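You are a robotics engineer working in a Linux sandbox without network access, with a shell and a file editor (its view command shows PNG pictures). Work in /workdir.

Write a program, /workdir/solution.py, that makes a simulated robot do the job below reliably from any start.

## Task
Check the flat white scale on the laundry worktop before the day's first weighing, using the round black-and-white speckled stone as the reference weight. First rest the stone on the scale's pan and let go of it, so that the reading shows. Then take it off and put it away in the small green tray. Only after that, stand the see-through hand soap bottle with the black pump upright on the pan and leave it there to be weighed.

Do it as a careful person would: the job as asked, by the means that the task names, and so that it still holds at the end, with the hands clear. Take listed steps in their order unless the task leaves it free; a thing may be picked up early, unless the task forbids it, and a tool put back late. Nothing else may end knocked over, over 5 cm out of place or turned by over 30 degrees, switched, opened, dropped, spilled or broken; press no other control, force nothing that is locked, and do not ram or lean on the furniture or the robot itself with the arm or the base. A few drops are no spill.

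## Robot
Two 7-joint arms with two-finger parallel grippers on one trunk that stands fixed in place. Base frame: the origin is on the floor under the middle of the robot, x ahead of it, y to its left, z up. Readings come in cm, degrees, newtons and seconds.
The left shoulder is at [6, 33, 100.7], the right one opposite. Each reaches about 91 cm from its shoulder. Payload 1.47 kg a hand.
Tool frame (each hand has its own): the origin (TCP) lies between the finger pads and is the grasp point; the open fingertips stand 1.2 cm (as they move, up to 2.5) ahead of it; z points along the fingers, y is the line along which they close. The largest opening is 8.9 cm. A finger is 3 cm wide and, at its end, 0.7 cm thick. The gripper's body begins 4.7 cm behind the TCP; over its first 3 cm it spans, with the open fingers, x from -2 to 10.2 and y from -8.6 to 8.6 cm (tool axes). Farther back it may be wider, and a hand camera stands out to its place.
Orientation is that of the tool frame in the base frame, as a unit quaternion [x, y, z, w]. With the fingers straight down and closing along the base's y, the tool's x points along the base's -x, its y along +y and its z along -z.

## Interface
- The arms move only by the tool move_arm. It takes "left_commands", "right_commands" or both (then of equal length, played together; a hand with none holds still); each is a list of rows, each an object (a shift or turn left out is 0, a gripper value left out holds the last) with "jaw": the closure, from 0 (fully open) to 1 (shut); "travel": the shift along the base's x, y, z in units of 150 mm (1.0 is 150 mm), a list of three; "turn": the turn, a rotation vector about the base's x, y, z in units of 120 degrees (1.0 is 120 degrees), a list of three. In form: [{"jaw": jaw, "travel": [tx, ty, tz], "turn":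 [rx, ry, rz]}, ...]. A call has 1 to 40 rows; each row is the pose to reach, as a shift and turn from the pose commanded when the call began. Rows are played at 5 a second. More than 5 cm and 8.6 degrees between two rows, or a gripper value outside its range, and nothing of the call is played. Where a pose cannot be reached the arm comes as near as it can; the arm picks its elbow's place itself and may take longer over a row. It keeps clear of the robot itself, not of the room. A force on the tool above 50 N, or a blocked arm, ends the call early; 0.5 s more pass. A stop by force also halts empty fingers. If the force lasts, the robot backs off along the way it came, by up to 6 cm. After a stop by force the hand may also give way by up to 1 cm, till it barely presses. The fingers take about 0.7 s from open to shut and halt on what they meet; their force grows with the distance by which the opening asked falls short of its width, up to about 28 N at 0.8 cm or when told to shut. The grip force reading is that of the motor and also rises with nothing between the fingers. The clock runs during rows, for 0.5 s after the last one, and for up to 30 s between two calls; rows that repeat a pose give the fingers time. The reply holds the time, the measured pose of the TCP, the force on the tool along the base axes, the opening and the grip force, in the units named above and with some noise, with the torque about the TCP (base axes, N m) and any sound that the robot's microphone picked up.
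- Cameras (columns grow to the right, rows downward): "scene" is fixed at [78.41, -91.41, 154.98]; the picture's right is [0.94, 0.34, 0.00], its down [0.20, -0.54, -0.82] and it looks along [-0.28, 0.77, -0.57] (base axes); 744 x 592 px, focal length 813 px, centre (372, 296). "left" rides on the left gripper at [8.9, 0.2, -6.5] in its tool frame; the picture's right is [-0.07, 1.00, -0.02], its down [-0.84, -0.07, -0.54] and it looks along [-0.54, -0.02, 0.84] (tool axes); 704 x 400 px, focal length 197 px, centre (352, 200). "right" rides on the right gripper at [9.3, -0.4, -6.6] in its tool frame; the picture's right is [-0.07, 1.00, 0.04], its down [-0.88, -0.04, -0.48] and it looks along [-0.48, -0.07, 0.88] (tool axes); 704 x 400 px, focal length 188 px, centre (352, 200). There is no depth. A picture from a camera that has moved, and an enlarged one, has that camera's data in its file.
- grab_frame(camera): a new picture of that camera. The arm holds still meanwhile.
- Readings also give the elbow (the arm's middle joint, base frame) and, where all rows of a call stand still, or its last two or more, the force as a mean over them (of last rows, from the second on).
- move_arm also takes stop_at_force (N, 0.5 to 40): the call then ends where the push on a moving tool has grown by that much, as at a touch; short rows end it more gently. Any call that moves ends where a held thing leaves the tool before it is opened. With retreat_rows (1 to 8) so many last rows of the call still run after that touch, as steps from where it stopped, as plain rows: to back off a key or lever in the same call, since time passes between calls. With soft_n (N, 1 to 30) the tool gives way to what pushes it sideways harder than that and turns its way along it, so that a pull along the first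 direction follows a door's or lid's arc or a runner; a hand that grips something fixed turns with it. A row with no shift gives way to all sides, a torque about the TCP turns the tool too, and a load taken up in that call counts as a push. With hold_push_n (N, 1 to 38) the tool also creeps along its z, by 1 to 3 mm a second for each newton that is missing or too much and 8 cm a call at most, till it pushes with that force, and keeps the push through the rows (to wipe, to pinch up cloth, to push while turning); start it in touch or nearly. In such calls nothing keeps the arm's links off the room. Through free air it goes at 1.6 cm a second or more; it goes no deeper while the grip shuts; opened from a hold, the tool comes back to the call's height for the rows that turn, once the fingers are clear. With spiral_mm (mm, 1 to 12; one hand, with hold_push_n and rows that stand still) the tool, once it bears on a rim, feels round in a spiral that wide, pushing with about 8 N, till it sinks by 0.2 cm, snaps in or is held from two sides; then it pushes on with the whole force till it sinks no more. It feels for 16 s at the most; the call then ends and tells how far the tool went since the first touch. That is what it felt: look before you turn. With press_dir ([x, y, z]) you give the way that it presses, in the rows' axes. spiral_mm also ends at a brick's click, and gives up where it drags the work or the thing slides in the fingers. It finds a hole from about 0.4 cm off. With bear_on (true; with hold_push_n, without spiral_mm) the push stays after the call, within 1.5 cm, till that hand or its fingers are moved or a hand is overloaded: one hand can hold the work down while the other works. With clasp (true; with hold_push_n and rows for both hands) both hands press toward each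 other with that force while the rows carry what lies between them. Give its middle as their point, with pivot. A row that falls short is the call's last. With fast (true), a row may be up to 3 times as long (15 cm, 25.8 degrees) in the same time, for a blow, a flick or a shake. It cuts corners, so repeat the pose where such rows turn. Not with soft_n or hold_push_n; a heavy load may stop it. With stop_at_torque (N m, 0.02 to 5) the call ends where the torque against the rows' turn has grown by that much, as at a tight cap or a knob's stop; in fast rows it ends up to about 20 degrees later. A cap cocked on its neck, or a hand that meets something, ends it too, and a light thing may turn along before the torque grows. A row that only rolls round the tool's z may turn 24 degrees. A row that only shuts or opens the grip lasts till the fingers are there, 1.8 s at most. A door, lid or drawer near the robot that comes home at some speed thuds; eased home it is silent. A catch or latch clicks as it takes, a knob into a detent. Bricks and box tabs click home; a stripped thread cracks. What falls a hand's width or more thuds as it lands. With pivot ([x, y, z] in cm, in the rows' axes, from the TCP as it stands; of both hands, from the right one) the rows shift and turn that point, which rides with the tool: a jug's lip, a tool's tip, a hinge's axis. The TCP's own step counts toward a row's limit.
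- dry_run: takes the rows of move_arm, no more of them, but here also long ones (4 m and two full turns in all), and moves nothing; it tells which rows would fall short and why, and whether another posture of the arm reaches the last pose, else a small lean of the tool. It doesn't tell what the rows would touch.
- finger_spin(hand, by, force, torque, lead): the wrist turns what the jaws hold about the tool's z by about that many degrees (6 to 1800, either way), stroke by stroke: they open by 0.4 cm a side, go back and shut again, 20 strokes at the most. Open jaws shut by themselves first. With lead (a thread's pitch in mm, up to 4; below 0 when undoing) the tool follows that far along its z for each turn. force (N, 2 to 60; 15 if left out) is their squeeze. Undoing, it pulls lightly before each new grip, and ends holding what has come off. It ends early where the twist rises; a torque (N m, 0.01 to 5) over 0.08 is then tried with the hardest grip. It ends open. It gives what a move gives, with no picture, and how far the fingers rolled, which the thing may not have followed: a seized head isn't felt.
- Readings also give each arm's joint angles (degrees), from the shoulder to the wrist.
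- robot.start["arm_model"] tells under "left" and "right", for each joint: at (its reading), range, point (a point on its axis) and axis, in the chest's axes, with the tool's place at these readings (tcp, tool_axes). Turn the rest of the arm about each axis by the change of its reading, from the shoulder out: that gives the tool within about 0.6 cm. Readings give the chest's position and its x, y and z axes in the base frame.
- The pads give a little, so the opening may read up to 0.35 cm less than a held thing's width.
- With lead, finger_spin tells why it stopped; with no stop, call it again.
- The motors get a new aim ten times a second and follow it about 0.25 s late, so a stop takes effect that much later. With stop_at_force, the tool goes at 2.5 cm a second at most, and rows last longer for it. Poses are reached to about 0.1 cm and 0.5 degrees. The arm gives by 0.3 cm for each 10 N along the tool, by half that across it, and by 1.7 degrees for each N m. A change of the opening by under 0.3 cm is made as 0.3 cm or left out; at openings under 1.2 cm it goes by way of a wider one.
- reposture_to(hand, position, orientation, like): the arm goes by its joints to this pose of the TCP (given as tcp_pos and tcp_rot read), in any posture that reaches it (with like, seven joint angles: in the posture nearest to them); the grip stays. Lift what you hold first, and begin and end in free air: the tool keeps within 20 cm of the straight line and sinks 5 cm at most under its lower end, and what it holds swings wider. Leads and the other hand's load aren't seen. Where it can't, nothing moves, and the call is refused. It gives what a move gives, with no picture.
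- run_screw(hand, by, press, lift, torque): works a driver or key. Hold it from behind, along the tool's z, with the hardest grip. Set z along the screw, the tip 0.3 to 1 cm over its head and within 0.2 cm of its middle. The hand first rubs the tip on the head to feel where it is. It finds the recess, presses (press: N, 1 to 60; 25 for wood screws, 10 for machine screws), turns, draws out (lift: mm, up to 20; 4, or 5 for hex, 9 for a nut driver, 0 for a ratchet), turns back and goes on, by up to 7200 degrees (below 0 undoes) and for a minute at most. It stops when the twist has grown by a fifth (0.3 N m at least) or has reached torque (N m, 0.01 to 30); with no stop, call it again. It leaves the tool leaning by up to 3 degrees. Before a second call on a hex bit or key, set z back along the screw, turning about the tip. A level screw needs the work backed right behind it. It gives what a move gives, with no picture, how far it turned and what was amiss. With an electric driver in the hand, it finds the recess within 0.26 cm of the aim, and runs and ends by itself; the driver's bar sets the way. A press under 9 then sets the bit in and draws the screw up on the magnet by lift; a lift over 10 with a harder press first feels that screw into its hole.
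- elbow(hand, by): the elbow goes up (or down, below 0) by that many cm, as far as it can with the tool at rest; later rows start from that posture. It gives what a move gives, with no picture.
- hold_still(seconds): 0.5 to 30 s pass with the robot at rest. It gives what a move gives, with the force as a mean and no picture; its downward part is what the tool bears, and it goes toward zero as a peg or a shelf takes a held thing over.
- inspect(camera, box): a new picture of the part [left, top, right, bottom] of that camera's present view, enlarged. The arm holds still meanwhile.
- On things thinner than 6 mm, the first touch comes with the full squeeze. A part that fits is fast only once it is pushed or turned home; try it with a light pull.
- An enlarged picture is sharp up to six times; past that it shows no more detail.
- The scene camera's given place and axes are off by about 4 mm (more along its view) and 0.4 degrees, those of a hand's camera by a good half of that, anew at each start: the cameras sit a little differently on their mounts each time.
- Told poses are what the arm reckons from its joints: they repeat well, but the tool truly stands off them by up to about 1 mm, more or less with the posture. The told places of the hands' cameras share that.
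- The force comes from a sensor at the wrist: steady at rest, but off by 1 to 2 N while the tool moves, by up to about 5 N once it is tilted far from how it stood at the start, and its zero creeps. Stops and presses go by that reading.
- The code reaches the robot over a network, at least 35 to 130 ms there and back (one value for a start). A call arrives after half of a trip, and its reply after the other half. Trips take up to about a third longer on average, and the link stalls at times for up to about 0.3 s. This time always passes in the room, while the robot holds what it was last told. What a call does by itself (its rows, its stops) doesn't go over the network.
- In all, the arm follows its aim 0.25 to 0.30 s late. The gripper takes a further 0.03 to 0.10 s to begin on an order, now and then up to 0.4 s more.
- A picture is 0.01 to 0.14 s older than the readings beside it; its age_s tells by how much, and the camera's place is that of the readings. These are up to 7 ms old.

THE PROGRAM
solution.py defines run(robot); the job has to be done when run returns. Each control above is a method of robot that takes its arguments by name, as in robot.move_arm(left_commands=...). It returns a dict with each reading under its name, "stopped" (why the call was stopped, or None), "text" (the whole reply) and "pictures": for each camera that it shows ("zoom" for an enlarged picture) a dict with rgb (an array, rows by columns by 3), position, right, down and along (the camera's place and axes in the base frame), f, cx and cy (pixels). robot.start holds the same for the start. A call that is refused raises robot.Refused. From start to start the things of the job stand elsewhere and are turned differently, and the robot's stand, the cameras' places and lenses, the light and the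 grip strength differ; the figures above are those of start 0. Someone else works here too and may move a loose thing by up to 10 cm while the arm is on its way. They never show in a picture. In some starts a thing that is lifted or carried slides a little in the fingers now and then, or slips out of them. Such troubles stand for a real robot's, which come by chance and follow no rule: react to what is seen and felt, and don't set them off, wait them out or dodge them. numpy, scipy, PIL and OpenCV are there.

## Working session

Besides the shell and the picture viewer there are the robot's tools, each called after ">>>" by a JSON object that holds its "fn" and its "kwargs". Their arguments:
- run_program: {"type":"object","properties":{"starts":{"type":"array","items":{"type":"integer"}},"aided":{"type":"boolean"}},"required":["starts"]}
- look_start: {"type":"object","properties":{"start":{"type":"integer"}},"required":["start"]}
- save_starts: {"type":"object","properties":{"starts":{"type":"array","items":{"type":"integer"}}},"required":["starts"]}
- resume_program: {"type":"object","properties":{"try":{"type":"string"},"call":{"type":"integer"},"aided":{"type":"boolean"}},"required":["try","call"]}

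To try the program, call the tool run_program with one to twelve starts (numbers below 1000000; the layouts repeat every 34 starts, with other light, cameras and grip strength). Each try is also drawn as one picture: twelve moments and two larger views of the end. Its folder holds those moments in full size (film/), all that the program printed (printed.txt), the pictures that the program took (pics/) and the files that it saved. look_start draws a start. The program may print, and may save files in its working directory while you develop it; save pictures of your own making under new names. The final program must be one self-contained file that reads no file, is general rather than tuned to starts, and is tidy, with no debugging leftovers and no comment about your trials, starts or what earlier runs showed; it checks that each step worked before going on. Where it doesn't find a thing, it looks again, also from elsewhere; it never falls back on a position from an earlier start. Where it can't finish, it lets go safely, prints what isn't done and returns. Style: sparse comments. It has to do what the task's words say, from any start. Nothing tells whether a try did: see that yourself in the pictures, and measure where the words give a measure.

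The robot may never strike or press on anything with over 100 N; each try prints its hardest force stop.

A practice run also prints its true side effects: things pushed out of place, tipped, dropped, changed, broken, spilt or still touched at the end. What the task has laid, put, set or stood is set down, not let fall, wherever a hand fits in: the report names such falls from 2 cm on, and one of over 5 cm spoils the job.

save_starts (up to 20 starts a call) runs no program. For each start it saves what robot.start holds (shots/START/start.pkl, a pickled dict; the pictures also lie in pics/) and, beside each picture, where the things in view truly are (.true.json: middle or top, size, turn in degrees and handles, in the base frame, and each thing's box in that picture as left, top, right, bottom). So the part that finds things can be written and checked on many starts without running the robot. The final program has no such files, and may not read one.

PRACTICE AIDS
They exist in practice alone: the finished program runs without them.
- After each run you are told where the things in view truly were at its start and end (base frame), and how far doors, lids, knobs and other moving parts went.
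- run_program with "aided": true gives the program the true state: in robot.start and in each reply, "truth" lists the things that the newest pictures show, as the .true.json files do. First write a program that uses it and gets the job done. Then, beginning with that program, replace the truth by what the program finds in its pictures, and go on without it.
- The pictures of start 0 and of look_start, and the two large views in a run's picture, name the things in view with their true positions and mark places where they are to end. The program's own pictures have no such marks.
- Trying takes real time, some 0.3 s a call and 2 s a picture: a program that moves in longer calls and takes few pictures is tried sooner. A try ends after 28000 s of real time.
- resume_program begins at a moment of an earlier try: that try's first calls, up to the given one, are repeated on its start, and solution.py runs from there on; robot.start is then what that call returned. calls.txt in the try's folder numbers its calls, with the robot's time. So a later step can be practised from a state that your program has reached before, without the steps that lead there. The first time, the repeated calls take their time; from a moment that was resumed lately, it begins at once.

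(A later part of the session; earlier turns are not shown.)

```bash
cd /workdir/dev; ls; cat build.sh; cat p1_view.py
```

```text
a.png
b.png
bak1
build.sh
collect.py
common.py
ed.py
edges.pkl
exp1.py
exp_head.py
f1.py
lg.sh
lib0.py
o.txt
p1_old.py
p1_view.py
p2_find.py
p2_old.py
p3_arm.py
p4_job.py
rp.py
see.py
sm.py
sol.py
spy.py
t_3d.py
t_bk.py
t_c2.py
t_c3.py
t_cal.py
t_cl.py
t_dp.py
t_edge.py
t_find.py
t_fk.py
t_ly.py
t_map.py
t_nz.py
t_ov.py
t_re.py
t_reg.py
t_rim.py
t_sc.py
t_sr.py
t_st.py
t_top.py
t_tr.py
#!/bin/bash
cd /workdir/dev; cat p1_view.py p2_find.py p3_arm.py p4_job.py > sol.py
if [ "$1" = final ]; then cp sol.py ../solution.py; else cat sol.py spy.py > ../solution.py; fi
python -c "import sol" && wc -l ../solution.py
"""Check the scale with the stone, put the stone in the tray, stand the soap bottle on the pan.

Lengths are in cm and angles in radians, in the robot's base frame.
"""
from collections import namedtuple
from contextlib import suppress
from functools import cache
from itertools import product

import cv2
import numpy as np
from scipy.spatial.transform import Rotation

UP = np.array([0.0, 0.0, 1.0])
DEG = np.pi / 180
NO_BALLS = np.zeros((0, 4))

OPEN, REACH = 8.9, 64.2
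USUAL_LEVEL = 90.0
WORKTOP_DEPTH = 60.0
SCALE_HALF, SCALE_HEIGHT, PAN_OFFSET = (11.0, 8.5), 1.8, 1.8
DISPLAY = (-8.4, 0.25, SCALE_HEIGHT)
TRAY_HALF, TRAY_HEIGHT, TRAY_FLOOR = (7.5, 5.5), 1.6, 0.4
STONE_RADIUS, STONE_WAIST = 3.9, 2.2
BEAKER_RADIUS, BEAKER_HEIGHT = 2.9, 7.5
BOTTLE_RADIUS, BOTTLE_HEIGHT, NOZZLE_LENGTH = 2.9, 20.7, 4.8


# ---------------------------------------------------------------- geometry

def ramp(x, zero, one):
    return np.clip((x - zero) / (one - zero), 0, 1)


def wrap(angle):
    return (angle + np.pi) % (2 * np.pi) - np.pi


def norm(v):
    return np.sqrt(np.einsum("...i,...i", v, v))


def unit(v):
    return v / np.maximum(norm(v), 1e-9)[..., None]


def heading(angle):
    return np.stack([np.cos(angle), np.sin(angle), np.zeros_like(angle)], -1)


def bearing(v):
    return np.arctan2(v[..., 1], v[..., 0])


def lattice(*axes):
    return np.array(list(product(*map(np.atleast_1d, axes))), float)


def ring(radius, z, count=12):
    return radius * heading(np.arange(count) * 2 * np.pi / count) + z * UP


def border(half, grow, z):
    along = np.linspace(-0.8, 0.8, 5)
    a, b = half[0] + grow, half[1] + grow
    return np.vstack([lattice(a * along, [-b, b], z), lattice([-a, a], b * along, z)])


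def placed(poses, points):
    """Points given in a thing's own axes, for poses (x, y, z, yaw)."""
    poses, points = np.asarray(poses, float)[..., None, :], np.asarray(points, float)
    ahead, left = heading(poses[..., 3]), heading(poses[..., 3] + np.pi / 2)
    return poses[..., :3] + points[..., :1] * ahead + points[..., 1:2] * left + points[..., 2:3] * UP


def relative(pose, points):
    axes = np.array([heading(pose[3]), heading(pose[3] + np.pi / 2), UP])
    return (np.asarray(points)[..., :3] - pose[:3]) @ axes.T


# ---------------------------------------------------------------- pictures

def blur(image, sigma):
    return cv2.GaussianBlur(image, (0, 0), sigma)


def roughness(light, sigma, window):
    """Log contrast of a pattern that varies in both directions, so that plain edges don't count."""
    grain = np.sqrt(np.maximum(cv2.cornerMinEigenVal(blur(light, sigma), 3), 1e-8))
    coded = np.clip(np.log(grain) * 30 + 280, 0, 255).astype(np.uint8)
    return cv2.medianBlur(coded, window).astype(np.float32) / 30


class Picture:
    def __init__(self, pic, robot_balls=NO_BALLS, error=0.0):
        self.pos = np.array(pic["position"], float) + error
        self.axes = np.array([pic["right"], pic["down"], pic["along"]], float)
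        self.f, self.centre = pic["f"], np.array([pic["cx"], pic["cy"]]) - 0.5
        self.rgb = np.asarray(pic["rgb"], np.float32)
        self.light = np.log(self.rgb.mean(2) + 10)
        rows, cols = np.indices(self.light.shape)
        self.rays = unit((np.dstack([cols, rows]) - self.centre) / self.f @ self.axes[:2] + self.axes[2])
        offsets, radii = robot_balls[:, :3] - self.pos, robot_balls[:, 3] + 0.3
        cones = np.where(norm(offsets) > radii + 1.7, np.sqrt(np.abs(norm(offsets) ** 2 - radii ** 2)), np.inf)
        coarse = (self.rays[1::3, 1::3] @ offsets.T > cones).any(-1)
        self.hidden = cv2.resize(np.uint8(coarse), self.light.shape[::-1]) > 0

    def pixel(self, points):
        d = (np.asarray(points) - self.pos) @ self.axes.T
        uv = self.centre + self.f * d[..., :2] / np.maximum(d[..., 2:], 1e-3)
        return np.clip(uv, -1e4, 1e4)

    def sample(self, image, points):
        """The image's values where the points show; NaN outside it."""
        uv = self.pixel(points).astype(np.float32)
        rows = uv.reshape(-1, uv.shape[-2], 2)
        parts = [cv2.remap(image, rows[i:i + 30000], None, cv2.INTER_LINEAR, borderValue=np.nan)
                 for i in range(0, len(rows), 30000)]
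        return np.concatenate(parts).reshape(uv.shape[:-1])


class View(Picture):
    """A picture's features, relative to the granite; NaN where the robot hides the room."""

    def __init__(self, *source):
        super().__init__(*source)
        reach = (USUAL_LEVEL - self.pos[2]) / np.minimum(self.rays[..., 2], -1e-3)
        speckle = roughness(self.light, 0.6, 7)
        mottle = np.where(self.f / reach > 7, roughness(self.light, 1.8, 11) + 0.6, roughness(self.light, 1.1, 7))
        soft = np.log(blur(self.rgb, 1.2) + 10)
        red, blue, tone = soft[..., 0] - soft[..., 1], soft[..., 2] - soft[..., 1], blur(self.light, 0.7)

        ground = self.pos + self.rays * reach[..., None]
        lit = ~self.hidden & (norm(ground[..., :2]) < 140) & (blur(tone, 3) > np.percentile(tone, 90) - 1.0)
        if lit.sum() < 500:
            lit[:] = True
        granite = lit & (speckle >= np.percentile(speckle[lit], 85))
        plain = (lit & (np.abs(red - np.median(red[granite])) < 0.05)) * np.exp(2 * speckle).astype(np.float32)
        teal = blur(plain * red, 20) / (blur(plain, 20) + 1e-6) - blur(red, 1.2)
        for feature in (speckle, mottle, red, blue, teal, tone):
            feature -= np.median(feature[granite])
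            feature[self.hidden] = np.nan

        colour = np.hypot(red, blue)
        self.speckle, self.red, self.tone = speckle, red, tone
        dense = ramp(speckle + ramp(self.f / reach, 7, 11), 0, 0.5)
        self.mottled = dense * ramp(mottle, 0, 0.8) * ramp(blur(tone, 2.5), 0.4, -0.2)
        self.rough = ramp(speckle, -1.5, -0.6)
        self.dark = ramp(tone, -0.5, -1.2)
        self.pale = (1 - self.rough) * ramp(tone, -0.8, -0.3)
        self.granite = self.rough * ramp(tone, -1.4, -0.9) * ramp(colour, 0.10, 0.04)
        self.vivid = ramp(np.maximum(red, 0) - np.minimum(red, blue), 0.15, 0.35)
        self.green = ramp(-red, 0.03, 0.16) * ramp(blue, 0.15, 0.08) * ramp(tone, -1.4, -0.9)
        self.amber = ramp(np.minimum(red - blue, 4 * red), 0.02, 0.2) * ramp(red - blue, 1.0, 0.7)
        patterned = cv2.morphologyEx(np.nan_to_num(speckle), cv2.MORPH_CLOSE, np.ones((21, 21)))
        glass = ramp(teal, 0.008, 0.022) * ramp(patterned, -1.6, -1.1)
        self.foreign = np.max([glass, ramp(colour, 0.15, 0.3), self.dark, ramp(self.amber, 0.5, 1)], 0)
```

```bash
cd /workdir/dev; cat p2_find.py
```

```text
# ---------------------------------------------------------------- finding things

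def seen(views, feature, points, axis=UP, aside=0.0, unseen=np.nan, depth=0.0):
    """A feature's mean over a set of points, shifted across each line of sight by `aside`.

    With `depth`, it counts only where it also shows that far below the point.
    """
    total = count = 0
    for view in views:
        at = points + aside * unit(np.cross(axis, points[..., :1, :] - view.pos)) if aside else points
        value = np.min([view.sample(getattr(view, feature), at - drop * UP) for drop in {0.0, depth}], 0)
        total, count = total + np.nan_to_num(value), count + np.isfinite(value)
    shown = (count > 0).sum(-1)
    mean = (total / np.maximum(count, 1)).sum(-1) / np.maximum(shown, 1)
    return np.where(shown > 0.4 * points.shape[-2], mean, unseen)


def climb(score, pose, step=1.0, turn=0.0):
    moves = lattice([0, -1, 1], [0, -1, 1], 0, [0, -turn, turn] if turn else 0)
    for _ in range(40):
        trials = pose + step * moves
        values = np.nan_to_num(score(trials), nan=-1.0)
        pose = trials[values.argmax()]
        if values.argmax() == 0:
            step /= 2
            if step < 0.06:
                break
    return values.max(), pose


def peaks(score, spots, yaws, count, apart=6.0):
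    poses = np.vstack([np.c_[spots, np.full(len(spots), yaw)] for yaw in yaws])
    values = np.nan_to_num(score(poses), nan=-1.0)
    for _ in range(min(count, len(spots))):
        pose = poses[values.argmax()]
        values[norm(poses[:, :2] - pose[:2]) < apart] = -2.0
        yield pose


def strongest(results):
    return max(results, key=lambda result: result[0])


def find_scale(views, spots):
    """The yaw points from the display to the pan."""
    def part(poses, feature, points, **options):
        return seen(views, feature, placed(poses, points + SCALE_HEIGHT * UP), **options)

    def slab(poses, margin=1.0):
        face = np.vstack([border(SCALE_HALF, -margin, 0), lattice([-3, 2, 7], [-4, 4], 0)])
        return part(poses, "pale", face) * part(poses, "rough", border(SCALE_HALF, margin, 0))

    def controls(poses):
        button = np.array([-8.5, -5.4, 0.0])
        spot = part(poses, "tone", button + ring(1.5, 0)) - part(poses, "tone", button + ring(0.6, 0, 8))
        window = (part(poses, "red", lattice([-10.3, -6.4], [-2, 0, 2], 0))
                  - part(poses, "red", lattice([-9, -7.8], [-2.2, -1.6, 2.1, 2.7], 0)))
        return np.nan_to_num(np.tanh(1.5 * spot)) + np.nan_to_num(np.tanh(12 * window))

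    def whole(poses):
        return slab(poses) * (0.4 + 0.3 * controls(poses))

    guesses = peaks(lambda poses: slab(poses, 2.2), spots, np.arange(12) * 15 * DEG, 5)
    slabs = [strongest(climb(slab, pose + [0, 0, 0, turn], turn=0.1) for turn in np.arange(4) * np.pi / 4)[1]
             for pose in guesses]
    return strongest(climb(whole, pose + [0, 0, 0, flip], turn=0.1) for pose in slabs for flip in (0, np.pi))


def shows_weight(picture, scale):
    """Whether the writing in the display is wider than "0 g"."""
    cells = lattice(np.linspace(-0.8, 0.8, 17), np.linspace(-3.2, 3.2, 65), 0) + DISPLAY
    light = picture.sample(np.where(picture.hidden, np.nan, picture.light), placed(scale, cells)).reshape(17, 65)
    inked = np.flatnonzero((light < np.median(light) - 0.3).sum(0) >= 2)
    return len(inked) > 0 and np.ptp(inked) > 34


def find_tray(views, spots):
    def score(poses, margin=0.5):
        def part(feature, points):
            return seen(views, feature, placed(poses, points + TRAY_HEIGHT * UP), depth=TRAY_HEIGHT - 0.2)
        inner = np.vstack([border(TRAY_HALF, -margin, 0), lattice([-5.5, 5.5], [-2.5, 2.5], 0)])
        step = part("green", inner) - part("green", border(TRAY_HALF, margin, 0))
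        return step * ramp(part("rough", border(TRAY_HALF, 2.0, 0)), 0.1, 0.4)

    guesses = peaks(lambda poses: score(poses, 1.2), spots, np.arange(12) * 15 * DEG, 3)
    return strongest(climb(score, pose, turn=0.12) for pose in guesses)


def find_stone(views, spots):
    def score(poses):
        inside = placed(poses, np.vstack([ring(1.2, 3.2, 6), ring(3.0, 2.5, 16)]))
        return seen(views, "mottled", inside) - seen(views, "mottled", placed(poses, ring(5.0, STONE_WAIST, 16)))

    return strongest(climb(score, pose) for pose in peaks(score, spots, [0.0], 4))


def stone_outline(first, second, pose):
    """The stone's rim, as the border of what two pictures disagree about on the ground."""
    ticks = np.arange(-9, 9, 0.05)
    grid = (pose[:3] + lattice(ticks, ticks, 0)).reshape(len(ticks), len(ticks), 3)

    def mismatch(rise):
        a, b = (picture.sample(picture.light, grid + rise * UP) for picture in (first, second))
        both = np.isfinite(a + b)
        a, b = (both * (blur(g, 0.9) - blur(g, 4)) for g in (np.where(both, a, 4), np.where(both, b, 4)))
        return np.minimum(blur((a - b) ** 2, 1) / (blur(a * a + b * b, 1) + 0.003), 1)

    rise = min(np.arange(-0.6, 0.61, 0.06), key=lambda r: mismatch(r).mean())
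    angles, radii = np.arange(180) * 2 * DEG, np.arange(0, 8.5, 0.05)
    cells = (heading(angles)[:, None, 1::-1] * radii[:, None] - ticks[0]) / 0.05
    polar = cv2.remap(blur(mismatch(rise), 2.5), cells.astype(np.float32), None, cv2.INTER_LINEAR)
    inside = ramp(polar, 0.3, 0.65)
    step = cv2.filter2D(inside, -1, np.r_[np.ones(10), 0, -np.ones(10)][None] / 10)
    waves = np.array([np.ones(180)] + [f(k * angles) for k in (1, 2, 3, 4) for f in (np.cos, np.sin)])

    def sharpness(shapes):
        at = np.clip(np.rint(shapes @ waves / 0.05).astype(int), 0, len(radii) - 1)
        return step[np.arange(180), at].mean(-1) - 0.5 * (shapes[..., 5:] ** 2).sum(-1)

    shifts, ovals = np.arange(-2.4, 2.5, 0.3), [-0.3, 0, 0.3]
    shapes = lattice([3.9, 4.3, 4.7], shifts, shifts, ovals, ovals, 0, 0, 0, 0)
    shape = shapes[sharpness(shapes).argmax()]
    for size in np.repeat([0.12, 0.05, 0.02], 15):
        shapes = shape + size * np.vstack([np.zeros(9), np.eye(9), -np.eye(9)])
        shape = shapes[sharpness(shapes).argmax()]
    shade = pose[:3] + rise * UP + (shape @ waves - 0.1)[:, None] * heading(angles)
    eye = np.where((heading(angles) @ (second.pos - first.pos) > 0)[:, None], first.pos, second.pos)
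    rim = shade + (eye - shade) * (STONE_WAIST - rise) / (eye - shade)[:, 2:]
    return sharpness(shape), rim


def find_bottle(views, spots):
    """The pose has a fifth entry that tells whether the bottle lies on its side."""
    results = (fit_bottle(views, spots, lying) for lying in (False, True))
    return strongest((score - 0.25 * lying, np.r_[pose, lying]) for lying, (score, pose) in enumerate(results))


def fit_bottle(views, spots, lying):
    """The yaw is the nozzle's or, when it lies, points from its foot to the pump."""
    def part(poses, feature, points, aside=0.0, unseen=np.nan):
        if lying:
            points = points[:, ::-1] + BOTTLE_RADIUS * UP
        return seen(views, feature, placed(poses, points), heading(poses[:, None, 3]) if lying else UP, aside, unseen)

    def flanks(poses, feature, heights, radius):
        return sum(part(poses, feature, lattice(0, 0, heights), aside) for aside in (-radius, radius)) / 2

    def score(poses):
        body, neck = np.arange(0.5, 12, 1.5), [16.2, 17.0, 17.8]
        soap = flanks(poses, "amber", body, 2.1) - 0.8 * flanks(poses, "amber", body, 3.3)
        collar = np.nan_to_num(flanks(poses, "dark", neck, 0.8) - 0.8 * flanks(poses, "dark", neck, 2.0), nan=0.25)
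        pump = 0.75 * collar + 0.25 * part(poses, "dark", lattice(0, 0, [19.7, 20.3]), unseen=0.4)
        return np.maximum(soap, 0) * (0.15 + 0.85 * pump) * (1 - 0.5 * part(poses, "dark", lattice(0, 0, body)))

    def fit(poses):
        inner, outer = (np.vstack([ring(1.3 + grow, 15.9 - grow, 24), ring(1.0 + grow, 20.6 + grow, 24)])
                        for grow in (-0.1, 0.15))
        return part(poses, "dark", inner, unseen=0.0) - 0.8 * part(poses, "dark", outer, unseen=0.0) + 0.15 * score(poses)

    def nozzle(poses):
        on, beside = (part(poses, "tone", lattice(np.arange(1.8, 4.5, 0.4), left, 20.2))
                      for left in ([-0.2, 0, 0.2], [-1.2, 1.2]))
        before_collar = np.cos(poses[:, 3] - bearing(views[0].pos - poses[:, :3])) > 0.9
        return (beside - on) * np.where(before_collar, 0.3, 1.0)

    yaws = np.arange(36) * 10 * DEG
    guesses = peaks(score, spots, yaws if lying else [0.0], 6, 3.0)
    value, pose = strongest(climb(score, pose, turn=0.08 * lying) for pose in guesses)
    nearby = pose[:3] + lattice(np.arange(-2, 2.1, 0.2), np.arange(-2, 2.1, 0.2), 0)
    pose = climb(fit, next(peaks(fit, nearby, pose[3:], 1)), 0.1)[1]
    return value, pose if lying else next(peaks(nozzle, pose[None, :3], np.arange(90) * 4 * DEG, 1))


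def find_dispensers(views, spots, facing):
    """Canisters on stands, each by the place of its white spout."""
    def canister(poses):
        def vivid(points, unseen):
            return seen(views, "vivid", placed(poses, points), unseen=unseen)
        front = vivid(lattice(6, [-6, -4, 3, 4.5, 6], [17.5, 19, 20.5]), np.nan)
        return front - vivid(lattice(6, [-5, 0, 5], 14), 0.0) - 0.5 * vivid(lattice(5, [-8.5, 8.5], [17.5, 20]), 0.0)

    def whole(poses):
        spout = placed(poses, lattice(0, 0, np.linspace(14.5, 18.5, 5)))
        on = sum(seen(views, "tone", spout, UP, aside) for aside in (-0.45, 0.0, 0.45)) / 3
        beside = sum(seen(views, "tone", spout, UP, aside) for aside in (-1.4, 1.4)) / 2
        lever = seen(views, "dark", placed(poses, lattice(1, [-3.5, -2, -0.5], 21.8)), unseen=0.5)
        return np.sqrt(canister(poses).clip(0)) * (0.2 + 0.6 * np.tanh(2 * (on - beside)) + 0.2 * lever)

    return [climb(whole, pose, 0.4) for pose in peaks(whole, spots, [facing], 3, 13.0)]


def find_clutter(views, grid, free):
    """Patches that every view sees as unlike the granite, as (pose, half size, height)."""
    filled, heights = free.copy(), np.zeros(free.shape)
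    for z in np.arange(0.5, 12):
        looks = np.array([view.sample(view.foreign, grid + z * UP) for view in views])
        count = np.isfinite(looks).sum(0)
        filled &= (count >= 2) & (np.nansum(looks, 0) > 0.65 * count) & (np.nan_to_num(looks, nan=1).min(0) > 0.1)
        heights += filled
    count, labels = cv2.connectedComponents(cv2.medianBlur(np.uint8(heights > 0), 5))
    patches = []
    for patch in (labels == label for label in range(1, count)):
        if patch.sum() >= 16:
            centre, size, angle = cv2.minAreaRect(np.float32(grid[patch][:, :2]))
            height = max(np.percentile(heights[patch], 80), BEAKER_HEIGHT * (max(size) < 7))
            half = np.maximum(np.divide(size, 2) + 0.5, BEAKER_RADIUS)
            patches.append((np.r_[centre, grid[0, 0, 2], angle * DEG], half, height))
    return patches


def find_edge(views, level):
    """The worktop's frame: on its front edge, with x toward the wall."""
    grid = lattice(np.arange(-90.0, 150), np.arange(-150.0, 150), level).reshape(240, 300, 3)
    points, votes = [], []
    for view in views:
        granite = view.sample(view.granite, grid)
        clear = np.isfinite(granite) & (norm(grid - view.pos) < 2.2 * (view.pos[2] - level))
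        points.append(grid[clear])
        votes.append(cv2.morphologyEx(np.nan_to_num(granite), cv2.MORPH_OPEN, np.ones((5, 5)))[clear])
    points, votes = np.concatenate(points), np.concatenate(votes)
    results, at = [], np.arange(20, 100)
    for angle in np.arange(-135, 136) * DEG:
        total = np.cumsum(np.bincount(np.clip(points @ heading(angle), 0, 120).astype(int), votes, 121))
        step = total[at + 4] + total[at + 12] - 2 * total[at] - 3 * (total[at] - total[at - 20])
        results.append((step.max(), np.r_[(at[step.argmax()] + 1) * heading(angle) + level * UP, angle]))
    return strongest(results)[1]


def grain(view, worktop, lateral, rise=0.0):
    """The granite's pattern as if seen from above, four cells to the cm."""
    cells = np.dstack([*np.meshgrid(np.arange(3, 38, 0.25), lateral + np.arange(-35, 35, 0.25)), np.full((280, 140), rise)])
    tone = view.sample(view.tone, placed(worktop, cells))
    return np.sign(np.nan_to_num(blur(tone, 1.0) - blur(tone, 3.0)))


def find_level(views, worktop, lateral):
    def agreement(rise):
        patterns = [grain(view, worktop, lateral, rise) for view in views]
        return sum((a * b).sum() for a, b in zip(patterns, patterns[1:]))

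    rise = max(np.arange(-6, 6.1, 0.4), key=agreement)
    return worktop[2] + max(rise + np.arange(-0.3, 0.31, 0.05), key=agreement)


def scene_error(scene, views, worktop, lateral):
    """The shift that makes the scene camera agree with the hand's views."""
    pattern = sum(grain(view, worktop, lateral) for view in views)
    match = cv2.matchTemplate(pattern, grain(scene, worktop, lateral)[18:-18, 18:-18], cv2.TM_CCORR)
    _, best, _, at = cv2.minMaxLoc(match)
    shift = placed(worktop, [np.r_[np.subtract(at, 18) / 4, 0]])[0] - worktop[:3]
    return shift * (best > 4 * match.std())


def camera_error(shots, width):
    """How far a hand's camera sits from its told place, in tool axes, from the fingers' edges."""
    edges, outward = [], []
    for side in (-1, 1):
        inner = side * width / 2
        for points, way in ((lattice(np.linspace(-1.1, 1.1, 6), inner, 1.2), (0, -side, 1)),
                            (lattice(-1.58, inner, np.linspace(-2, 0.8, 6)), (-1, -side, 0)),
                            (lattice(1.45, inner + side * np.linspace(0.15, 0.45, 4), 1.12), (0.7, 0, 0.7)),
                            (lattice(1.58, inner + side * 0.6, np.linspace(0.4, 0.8, 4)), (0, side, 0))):
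            edges.append(points)
            outward.append(0.05 * np.tile(way, (len(points), 1)))
    edges, outward = np.vstack(edges), np.vstack(outward)
    error = np.zeros(3)
    for step in (0.1, 0.02):
        errors = error + step * lattice(*[np.arange(-8, 9)] * 3)
        contrast = 0
        for picture, tcp, axes in shots:
            light = blur(picture.light, 0.7)
            bright, dark = (picture.sample(light, tcp + (edges + way - errors[:, None]) @ axes)
                            for way in (outward, -outward))
            contrast += np.tanh(np.nan_to_num(bright - dark)).mean(1) / len(shots)
        error = errors[np.argmax(contrast - 0.03 * norm(errors) ** 2)]
    return error + [0.15, 0, -0.1] if np.max(contrast) > 0.15 else np.zeros(3)
```

```bash
cd /workdir/dev; cat p3_arm.py
```

```text
# ---------------------------------------------------------------- the room and the arms
# A tool pose is (x, y, z, azimuth, tilt): the fingers point down and lean by the tilt toward the
# azimuth, which is also the camera's side. Moving bodies are sets of balls (x, y, z, radius).

class Setback(Exception):
    pass


CAMERA, CARRY_HEIGHT = np.array([9.1, 0.0, -6.5]), 1.8
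HAND_LENGTH, WRIST_OFFSET, UPPER_ARM, FOREARM = 24.7, 7.6, 29.8, 35.1


def balls(centres, radius):
    return np.concatenate([centres, np.broadcast_to(radius, centres.shape[:-1])[..., None]], -1)


def tool_axes(poses):
    ahead, cos, sin = heading(poses[..., 3]), np.cos(poses[..., 4:]), np.sin(poses[..., 4:])
    return np.stack([ahead * cos + UP * sin, np.cross(ahead, UP), ahead * sin - UP * cos], -2)


def shifted(poses, ahead=0.0, left=0.0, up=0.0):
    return np.concatenate([placed(poses, [[ahead, left, up]])[..., 0, :], poses[..., 3:]], -1)


def finger_tip(width):
    return np.sqrt(5.5 ** 2 - (width / 2 - 0.9) ** 2) - 3.0


def hand_balls(width):
    pad, tip = width / 2, finger_tip(width)
    half = np.vstack([lattice([-1.1, 0, 1.1], pad + 0.35, tip - 0.4, 0.4),
                      lattice([-0.8, 0.8], pad + 0.6, [tip - 1.4, tip - 2.9], 0.75),
                      [(0, pad + 0.9, tip - 4.5, 1.6), (0, pad / 2 + 4.3, -5.2, 1.8), (0, 7, -7.2, 1.7),
                       (0, 3, -7.8, 2.6), (0, 2.5, -12.5, 3.8)]])
    middle = [(0, 0, -7.8, 2.6), (-3, 0, -11, 2.6), (9.8, 0, -8.2, 2.7), (6.5, 0, -11, 1.8),
              (0, 0, -18, 4.8), (0, 0, -25.5, 5.2)]
    return np.vstack([half, half * [1, -1, 1, 1], middle])


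def solid(pose, low, high, rounding=0.0):
    """A box between two corners in a pose's own axes, with its upright edges rounded."""
    low, high = np.array(low, float), np.array(high, float)
    return np.r_[placed(pose, [(low + high) / 2])[0], pose[3]], (high - low) / 2 - rounding * (1 - UP), rounding


def column(pose, radius, bottom, top):
    return solid(pose, (-radius, -radius, bottom), (radius, radius, top), radius)


def gap(body, pose, half, rounding):
    def distance(a, b):
        return np.sqrt(np.maximum(a, 0) ** 2 + np.maximum(b, 0) ** 2) + np.minimum(np.maximum(a, b), 0)

    x, y, z = np.moveaxis(np.abs(relative(pose, body)) - half, -1, 0)
    return (distance(distance(x, y) - rounding, z) - body[..., 3]).min(-1)


class Room:
    def __init__(self, worktop):
        self.worktop, self.things, self.dispensers, self.clutter = worktop, {}, [], []

    def lying(self, name):
        return name == "bottle" and bool(self.things[name][4])

    def solids(self, without=None):
        parts = [solid(self.worktop, (-1, -300, -90), (WORKTOP_DEPTH, 300, 0)),
                 solid(self.worktop, (WORKTOP_DEPTH - 5, -300, 0), (100, 300, 200)),
                 solid(self.worktop, (10, -300, 52), (100, 300, 200))]  # wall cabinets with a door ajar
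        for spout in self.dispensers:
            parts += [solid(spout, (-1.5, -1.8, 13), (8, 1.8, 21), 1.5), solid(spout, (-0.5, -5, 20.5), (2.5, 2, 23)),
                      solid(spout, (4.5, -8.8, 0), (30, 8.8, 40))]
        return parts + self.clutter + [part for name in self.things if name != without for part in self.shape(name)]

    def shape(self, name):
        pose = self.things[name]
        if name == "scale":
            (a, b), top = SCALE_HALF, SCALE_HEIGHT
            return [solid(pose, (-a, -b, -5), (a, b, top), 2.0)]
        if name == "tray":
            (a, b), top = TRAY_HALF, TRAY_HEIGHT
            return [solid(pose + [0, 0, 0, flip], low, (a, b, top))
                    for flip in (0, np.pi) for low in ((a - 0.6, -b, -5), (-a, b - 0.6, -5))]
        if name == "stone":
            return [column(pose, STONE_RADIUS + 0.3, -5, 2 * STONE_WAIST)]
        if self.lying(name):
            return [solid(pose, (0, -4, -5), (BOTTLE_HEIGHT, 4, 7))]
        return [column(pose, BOTTLE_RADIUS + 0.6, -5, 19), column(pose, NOZZLE_LENGTH + 0.3, 18.5, BOTTLE_HEIGHT + 0.5)]

    def grounded(self, points):
        """The points dropped onto the scale, the tray's floor or the worktop."""
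        points = np.array(points, float)
        points[..., 2] = self.worktop[2]
        for name, half, height in (("scale", SCALE_HALF, SCALE_HEIGHT), ("tray", TRAY_HALF, TRAY_FLOOR)):
            if name in self.things:
                points[..., 2] += height * (np.abs(relative(self.things[name], points)[..., :2]) < half).all(-1)
        return points

    def seat(self, target):
        return self.grounded(placed(self.things[target], [[PAN_OFFSET * (target == "scale"), 0, 0]])[0])

    def spots(self, centre, radius, step):
        spots = placed(self.worktop, lattice(np.arange(0, WORKTOP_DEPTH - 6, step), np.arange(-150, 150, step), 0))
        return spots[norm(spots[:, :2] - centre[:2]) < radius]


class Arm:
    def __init__(self, robot, side):
        self.robot, self.side, self.load, self.camera_error = robot, side, NO_BALLS, np.zeros(3)
        start = robot.start
        self.shoulder = np.add(start["chest position"], start["arm_model"][side]["point"][0])
        roll = start[f"{side}_joint angles"][6] * DEG
        self.read(start, bearing(start[f"{side}_tcp_pos"] - self.shoulder) - roll)

    def read(self, reply, azimuth):
        self.axes = Rotation.from_quat(reply[f"{self.side}_tcp_rot"]).as_matrix().T
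        azimuth += wrap(bearing(self.axes[1]) + np.pi / 2 - azimuth)
        self.pose = np.r_[reply[f"{self.side}_tcp_pos"], azimuth, np.arctan2(self.axes[0, 2], -self.axes[2, 2])]
        self.width, self.force = reply[f"{self.side}_grip_width"], np.array(reply[f"{self.side}_contact_force"])
        offset = WRIST_OFFSET * heading(np.pi - reply[f"{self.side}_joint angles"][6] * DEG) - HAND_LENGTH * UP
        self.joints = np.array(reply[f"{self.side}_elbow"]), self.pose[:3] + offset @ self.axes

    def likely_joints(self, poses):
        """Where the elbow and the wrist will be."""
        fingers = tool_axes(poses)[..., 2, :]
        span = poses[..., :3] - HAND_LENGTH * fingers - self.shoulder
        span = span + WRIST_OFFSET * unit(np.cross(fingers, np.cross(fingers, span)))
        length, line = norm(span)[..., None], unit(span)
        along = np.clip((length + (UPPER_ARM ** 2 - FOREARM ** 2) / length) / 2, -29, 29)
        upper = along * line + np.sqrt(UPPER_ARM ** 2 - along ** 2) * unit(UP - line * line[..., 2:])
        return self.shoulder + upper, self.shoulder + span

    def body(self, poses, joints, width, load):
        (elbow, wrist), axes, hand = joints, tool_axes(poses), np.vstack([hand_balls(width), load])
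        links = [0.4 * self.shoulder + 0.6 * elbow] + [elbow + (wrist - elbow) * k for k in (0, 0.25, 0.5, 0.75)]
        hinge = unit(np.cross(wrist - poses[..., :3], axes[..., 2, :]))
        bulges = [0.12 * elbow + 0.88 * wrist + side * hinge for side in (-7, 7)]
        centres = np.stack([link + 2 * UP for link in links] + bulges + [wrist], -2)
        return np.concatenate([balls(centres, [8, 9, 8, 7, 6.5, 5, 5, 6.5]),
                               balls(poses[..., None, :3] + hand[:, :3] @ axes, hand[:, 3])], -2)

    def silhouette(self):
        """Balls that cover the arm and its load in a picture."""
        body = self.body(self.pose, self.joints, self.width, self.load[self.load[:, 3] > 1])
        return body + np.outer(body[:, 3] > 5, [0, 0, 0, 2.5])

    def risk(self, poses, solids, width=OPEN, load=NO_BALLS):
        """A cost of nearness to things and to the arm's limits, and by how much either is overstepped."""
        joints = self.likely_joints(poses)
        body = self.body(poses, joints, width, load)
        gaps = np.stack([gap(body, *part) for part in solids], -1)
        tool, wrist = poses[..., :3] - self.shoulder, joints[1] - self.shoulder
        twist = np.abs(poses[..., 3] - bearing(tool))
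        room = np.minimum(norm(wrist[..., :2]) + 5, np.minimum(norm(wrist), norm(tool[..., :2]))) - 23
        excess = np.max([-gaps.min(-1), norm(wrist) - REACH, -room, 10 * (twist - 170 * DEG)], 0).clip(0)
        strain = 3 * ramp(norm(wrist), REACH - 6, REACH) ** 2 + 4 * ramp(room, 10, 0) ** 2
        strain += 0.3 * twist ** 2 * (1 + 2 * np.abs(poses[..., 4]))
        return 6 * (ramp(gaps, 4, 0) ** 3).sum(-1) + strain + 25 * excess, excess

    def route(self, goal, solids, grounded):
        """A way to the goal by two via poses that keeps a load low over the ground if it can."""
        def price(vias):
            nodes = np.insert(vias, [0, 2], [self.pose, goal], 1)
            legs = np.diff(nodes, axis=1)
            poses = nodes[:, :3, None] + legs[:, :, None] * np.linspace(0, 1, 10)[:, None]
            cost, excess = self.risk(poses, solids, self.width, self.load)
            if len(self.load):
                centres = poses[..., None, :3] + self.load[:, :3] @ tool_axes(poses)
                drop = ((centres - grounded(centres))[..., 2] - self.load[:, 3]).min(-1)
                cost += 4 * np.tanh((drop - CARRY_HEIGHT).clip(0) / 2)
            lengths = norm(legs * [1, 1, 1, 12, 12])
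            total = ((lengths + lengths ** 2 / 50) * (1 + cost.mean(-1))).sum(-1) + cost.max((1, 2))
            return total + 100 * excess.max((1, 2)), excess.reshape(len(vias), -1)

        straight = self.pose + (goal - self.pose) * lattice([0, 0.33], [0.67, 1])[..., None]
        outward = unit((self.pose[:3] + goal[:3] - 2 * self.shoulder) * (1 - UP))
        vias = np.vstack([straight + np.r_[out * outward + up * UP, 0, 0]
                          for out in (0, -8, 8) for up in (0, 2.5, 7, 14, 24)])
        random = np.random.default_rng(0)
        for size in (5, 4, 3, 2, 1, 0.5):
            best = vias[np.argsort(price(vias)[0])[:3]]
            vias = np.vstack([best, *(best + size * random.normal(size=(12, 3, 2, 5)) * [1, 1, 0.6, 0.04, 0.02])])
        total, excess = price(vias)
        excess = excess[total.argmin()]
        if excess.max() > max(excess[0], excess[-1]) + 0.5:
            raise Setback("no clear way for the arm")
        return [*vias[total.argmin()], goal]

    def commands(self, poses):
        rows, last = [], np.array([0, 0, 0, 1.0])
        for pose in poses:
            quat = Rotation.from_matrix(tool_axes(pose).T @ self.axes).as_quat()
            last = quat if quat @ last >= 0 else -quat
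            turn = 2 * np.arctan2(norm(last[:3]), last[3]) * unit(last[:3])
            rows.append({"travel": ((pose - self.pose)[:3] / 15).tolist(), "turn": (turn / (120 * DEG)).tolist()})
        return {f"{self.side}_commands": rows}

    def divided(self, path, step, turn):
        poses = [self.pose]
        for node in path:
            leg = node - poses[-1]
            count = int(max(norm(leg[:3]) / step, norm(leg[3:]) / turn)) + 1
            poses += list(np.linspace(poses[-1], node, count + 1)[1:])
        return poses[1:]

    def reaches(self, path):
        return "short" not in self.robot.dry_run(**self.commands(self.divided(path, 20, 35 * DEG)))["text"]

    def follow(self, path, step=2.5, touch=None):
        """With `touch` (N) it stops at that force, and tells whether it did."""
        poses = self.divided(path, step, 6 * DEG)
        guard = {"stop_at_force": touch} if touch else {}
        for first in range(0, len(poses), 40):
            part = poses[first:first + 40]
            reply = self.robot.move_arm(**self.commands(part), **guard)
            self.read(reply, part[len(part) // 2][3])
            if reply["stopped"] and touch:
                return True
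            if reply["stopped"] or norm((self.pose - part[-1]) * [1, 1, 1, 12, 12]) > 1.0:
                raise Setback(reply["stopped"] or "the arm fell short")
        return False

    def grip(self, width):
        jaws = np.clip(1 - np.linspace(self.width, width, 5)[1:] / OPEN, 0, 1).tolist()
        rows = [{"jaw": jaw} for jaw in jaws + jaws[-1:]]
        self.read(self.robot.move_arm(**{f"{self.side}_commands": rows}), self.pose[3])

    def settle(self):
        self.read(self.robot.hold_still(seconds=0.5), self.pose[3])
```

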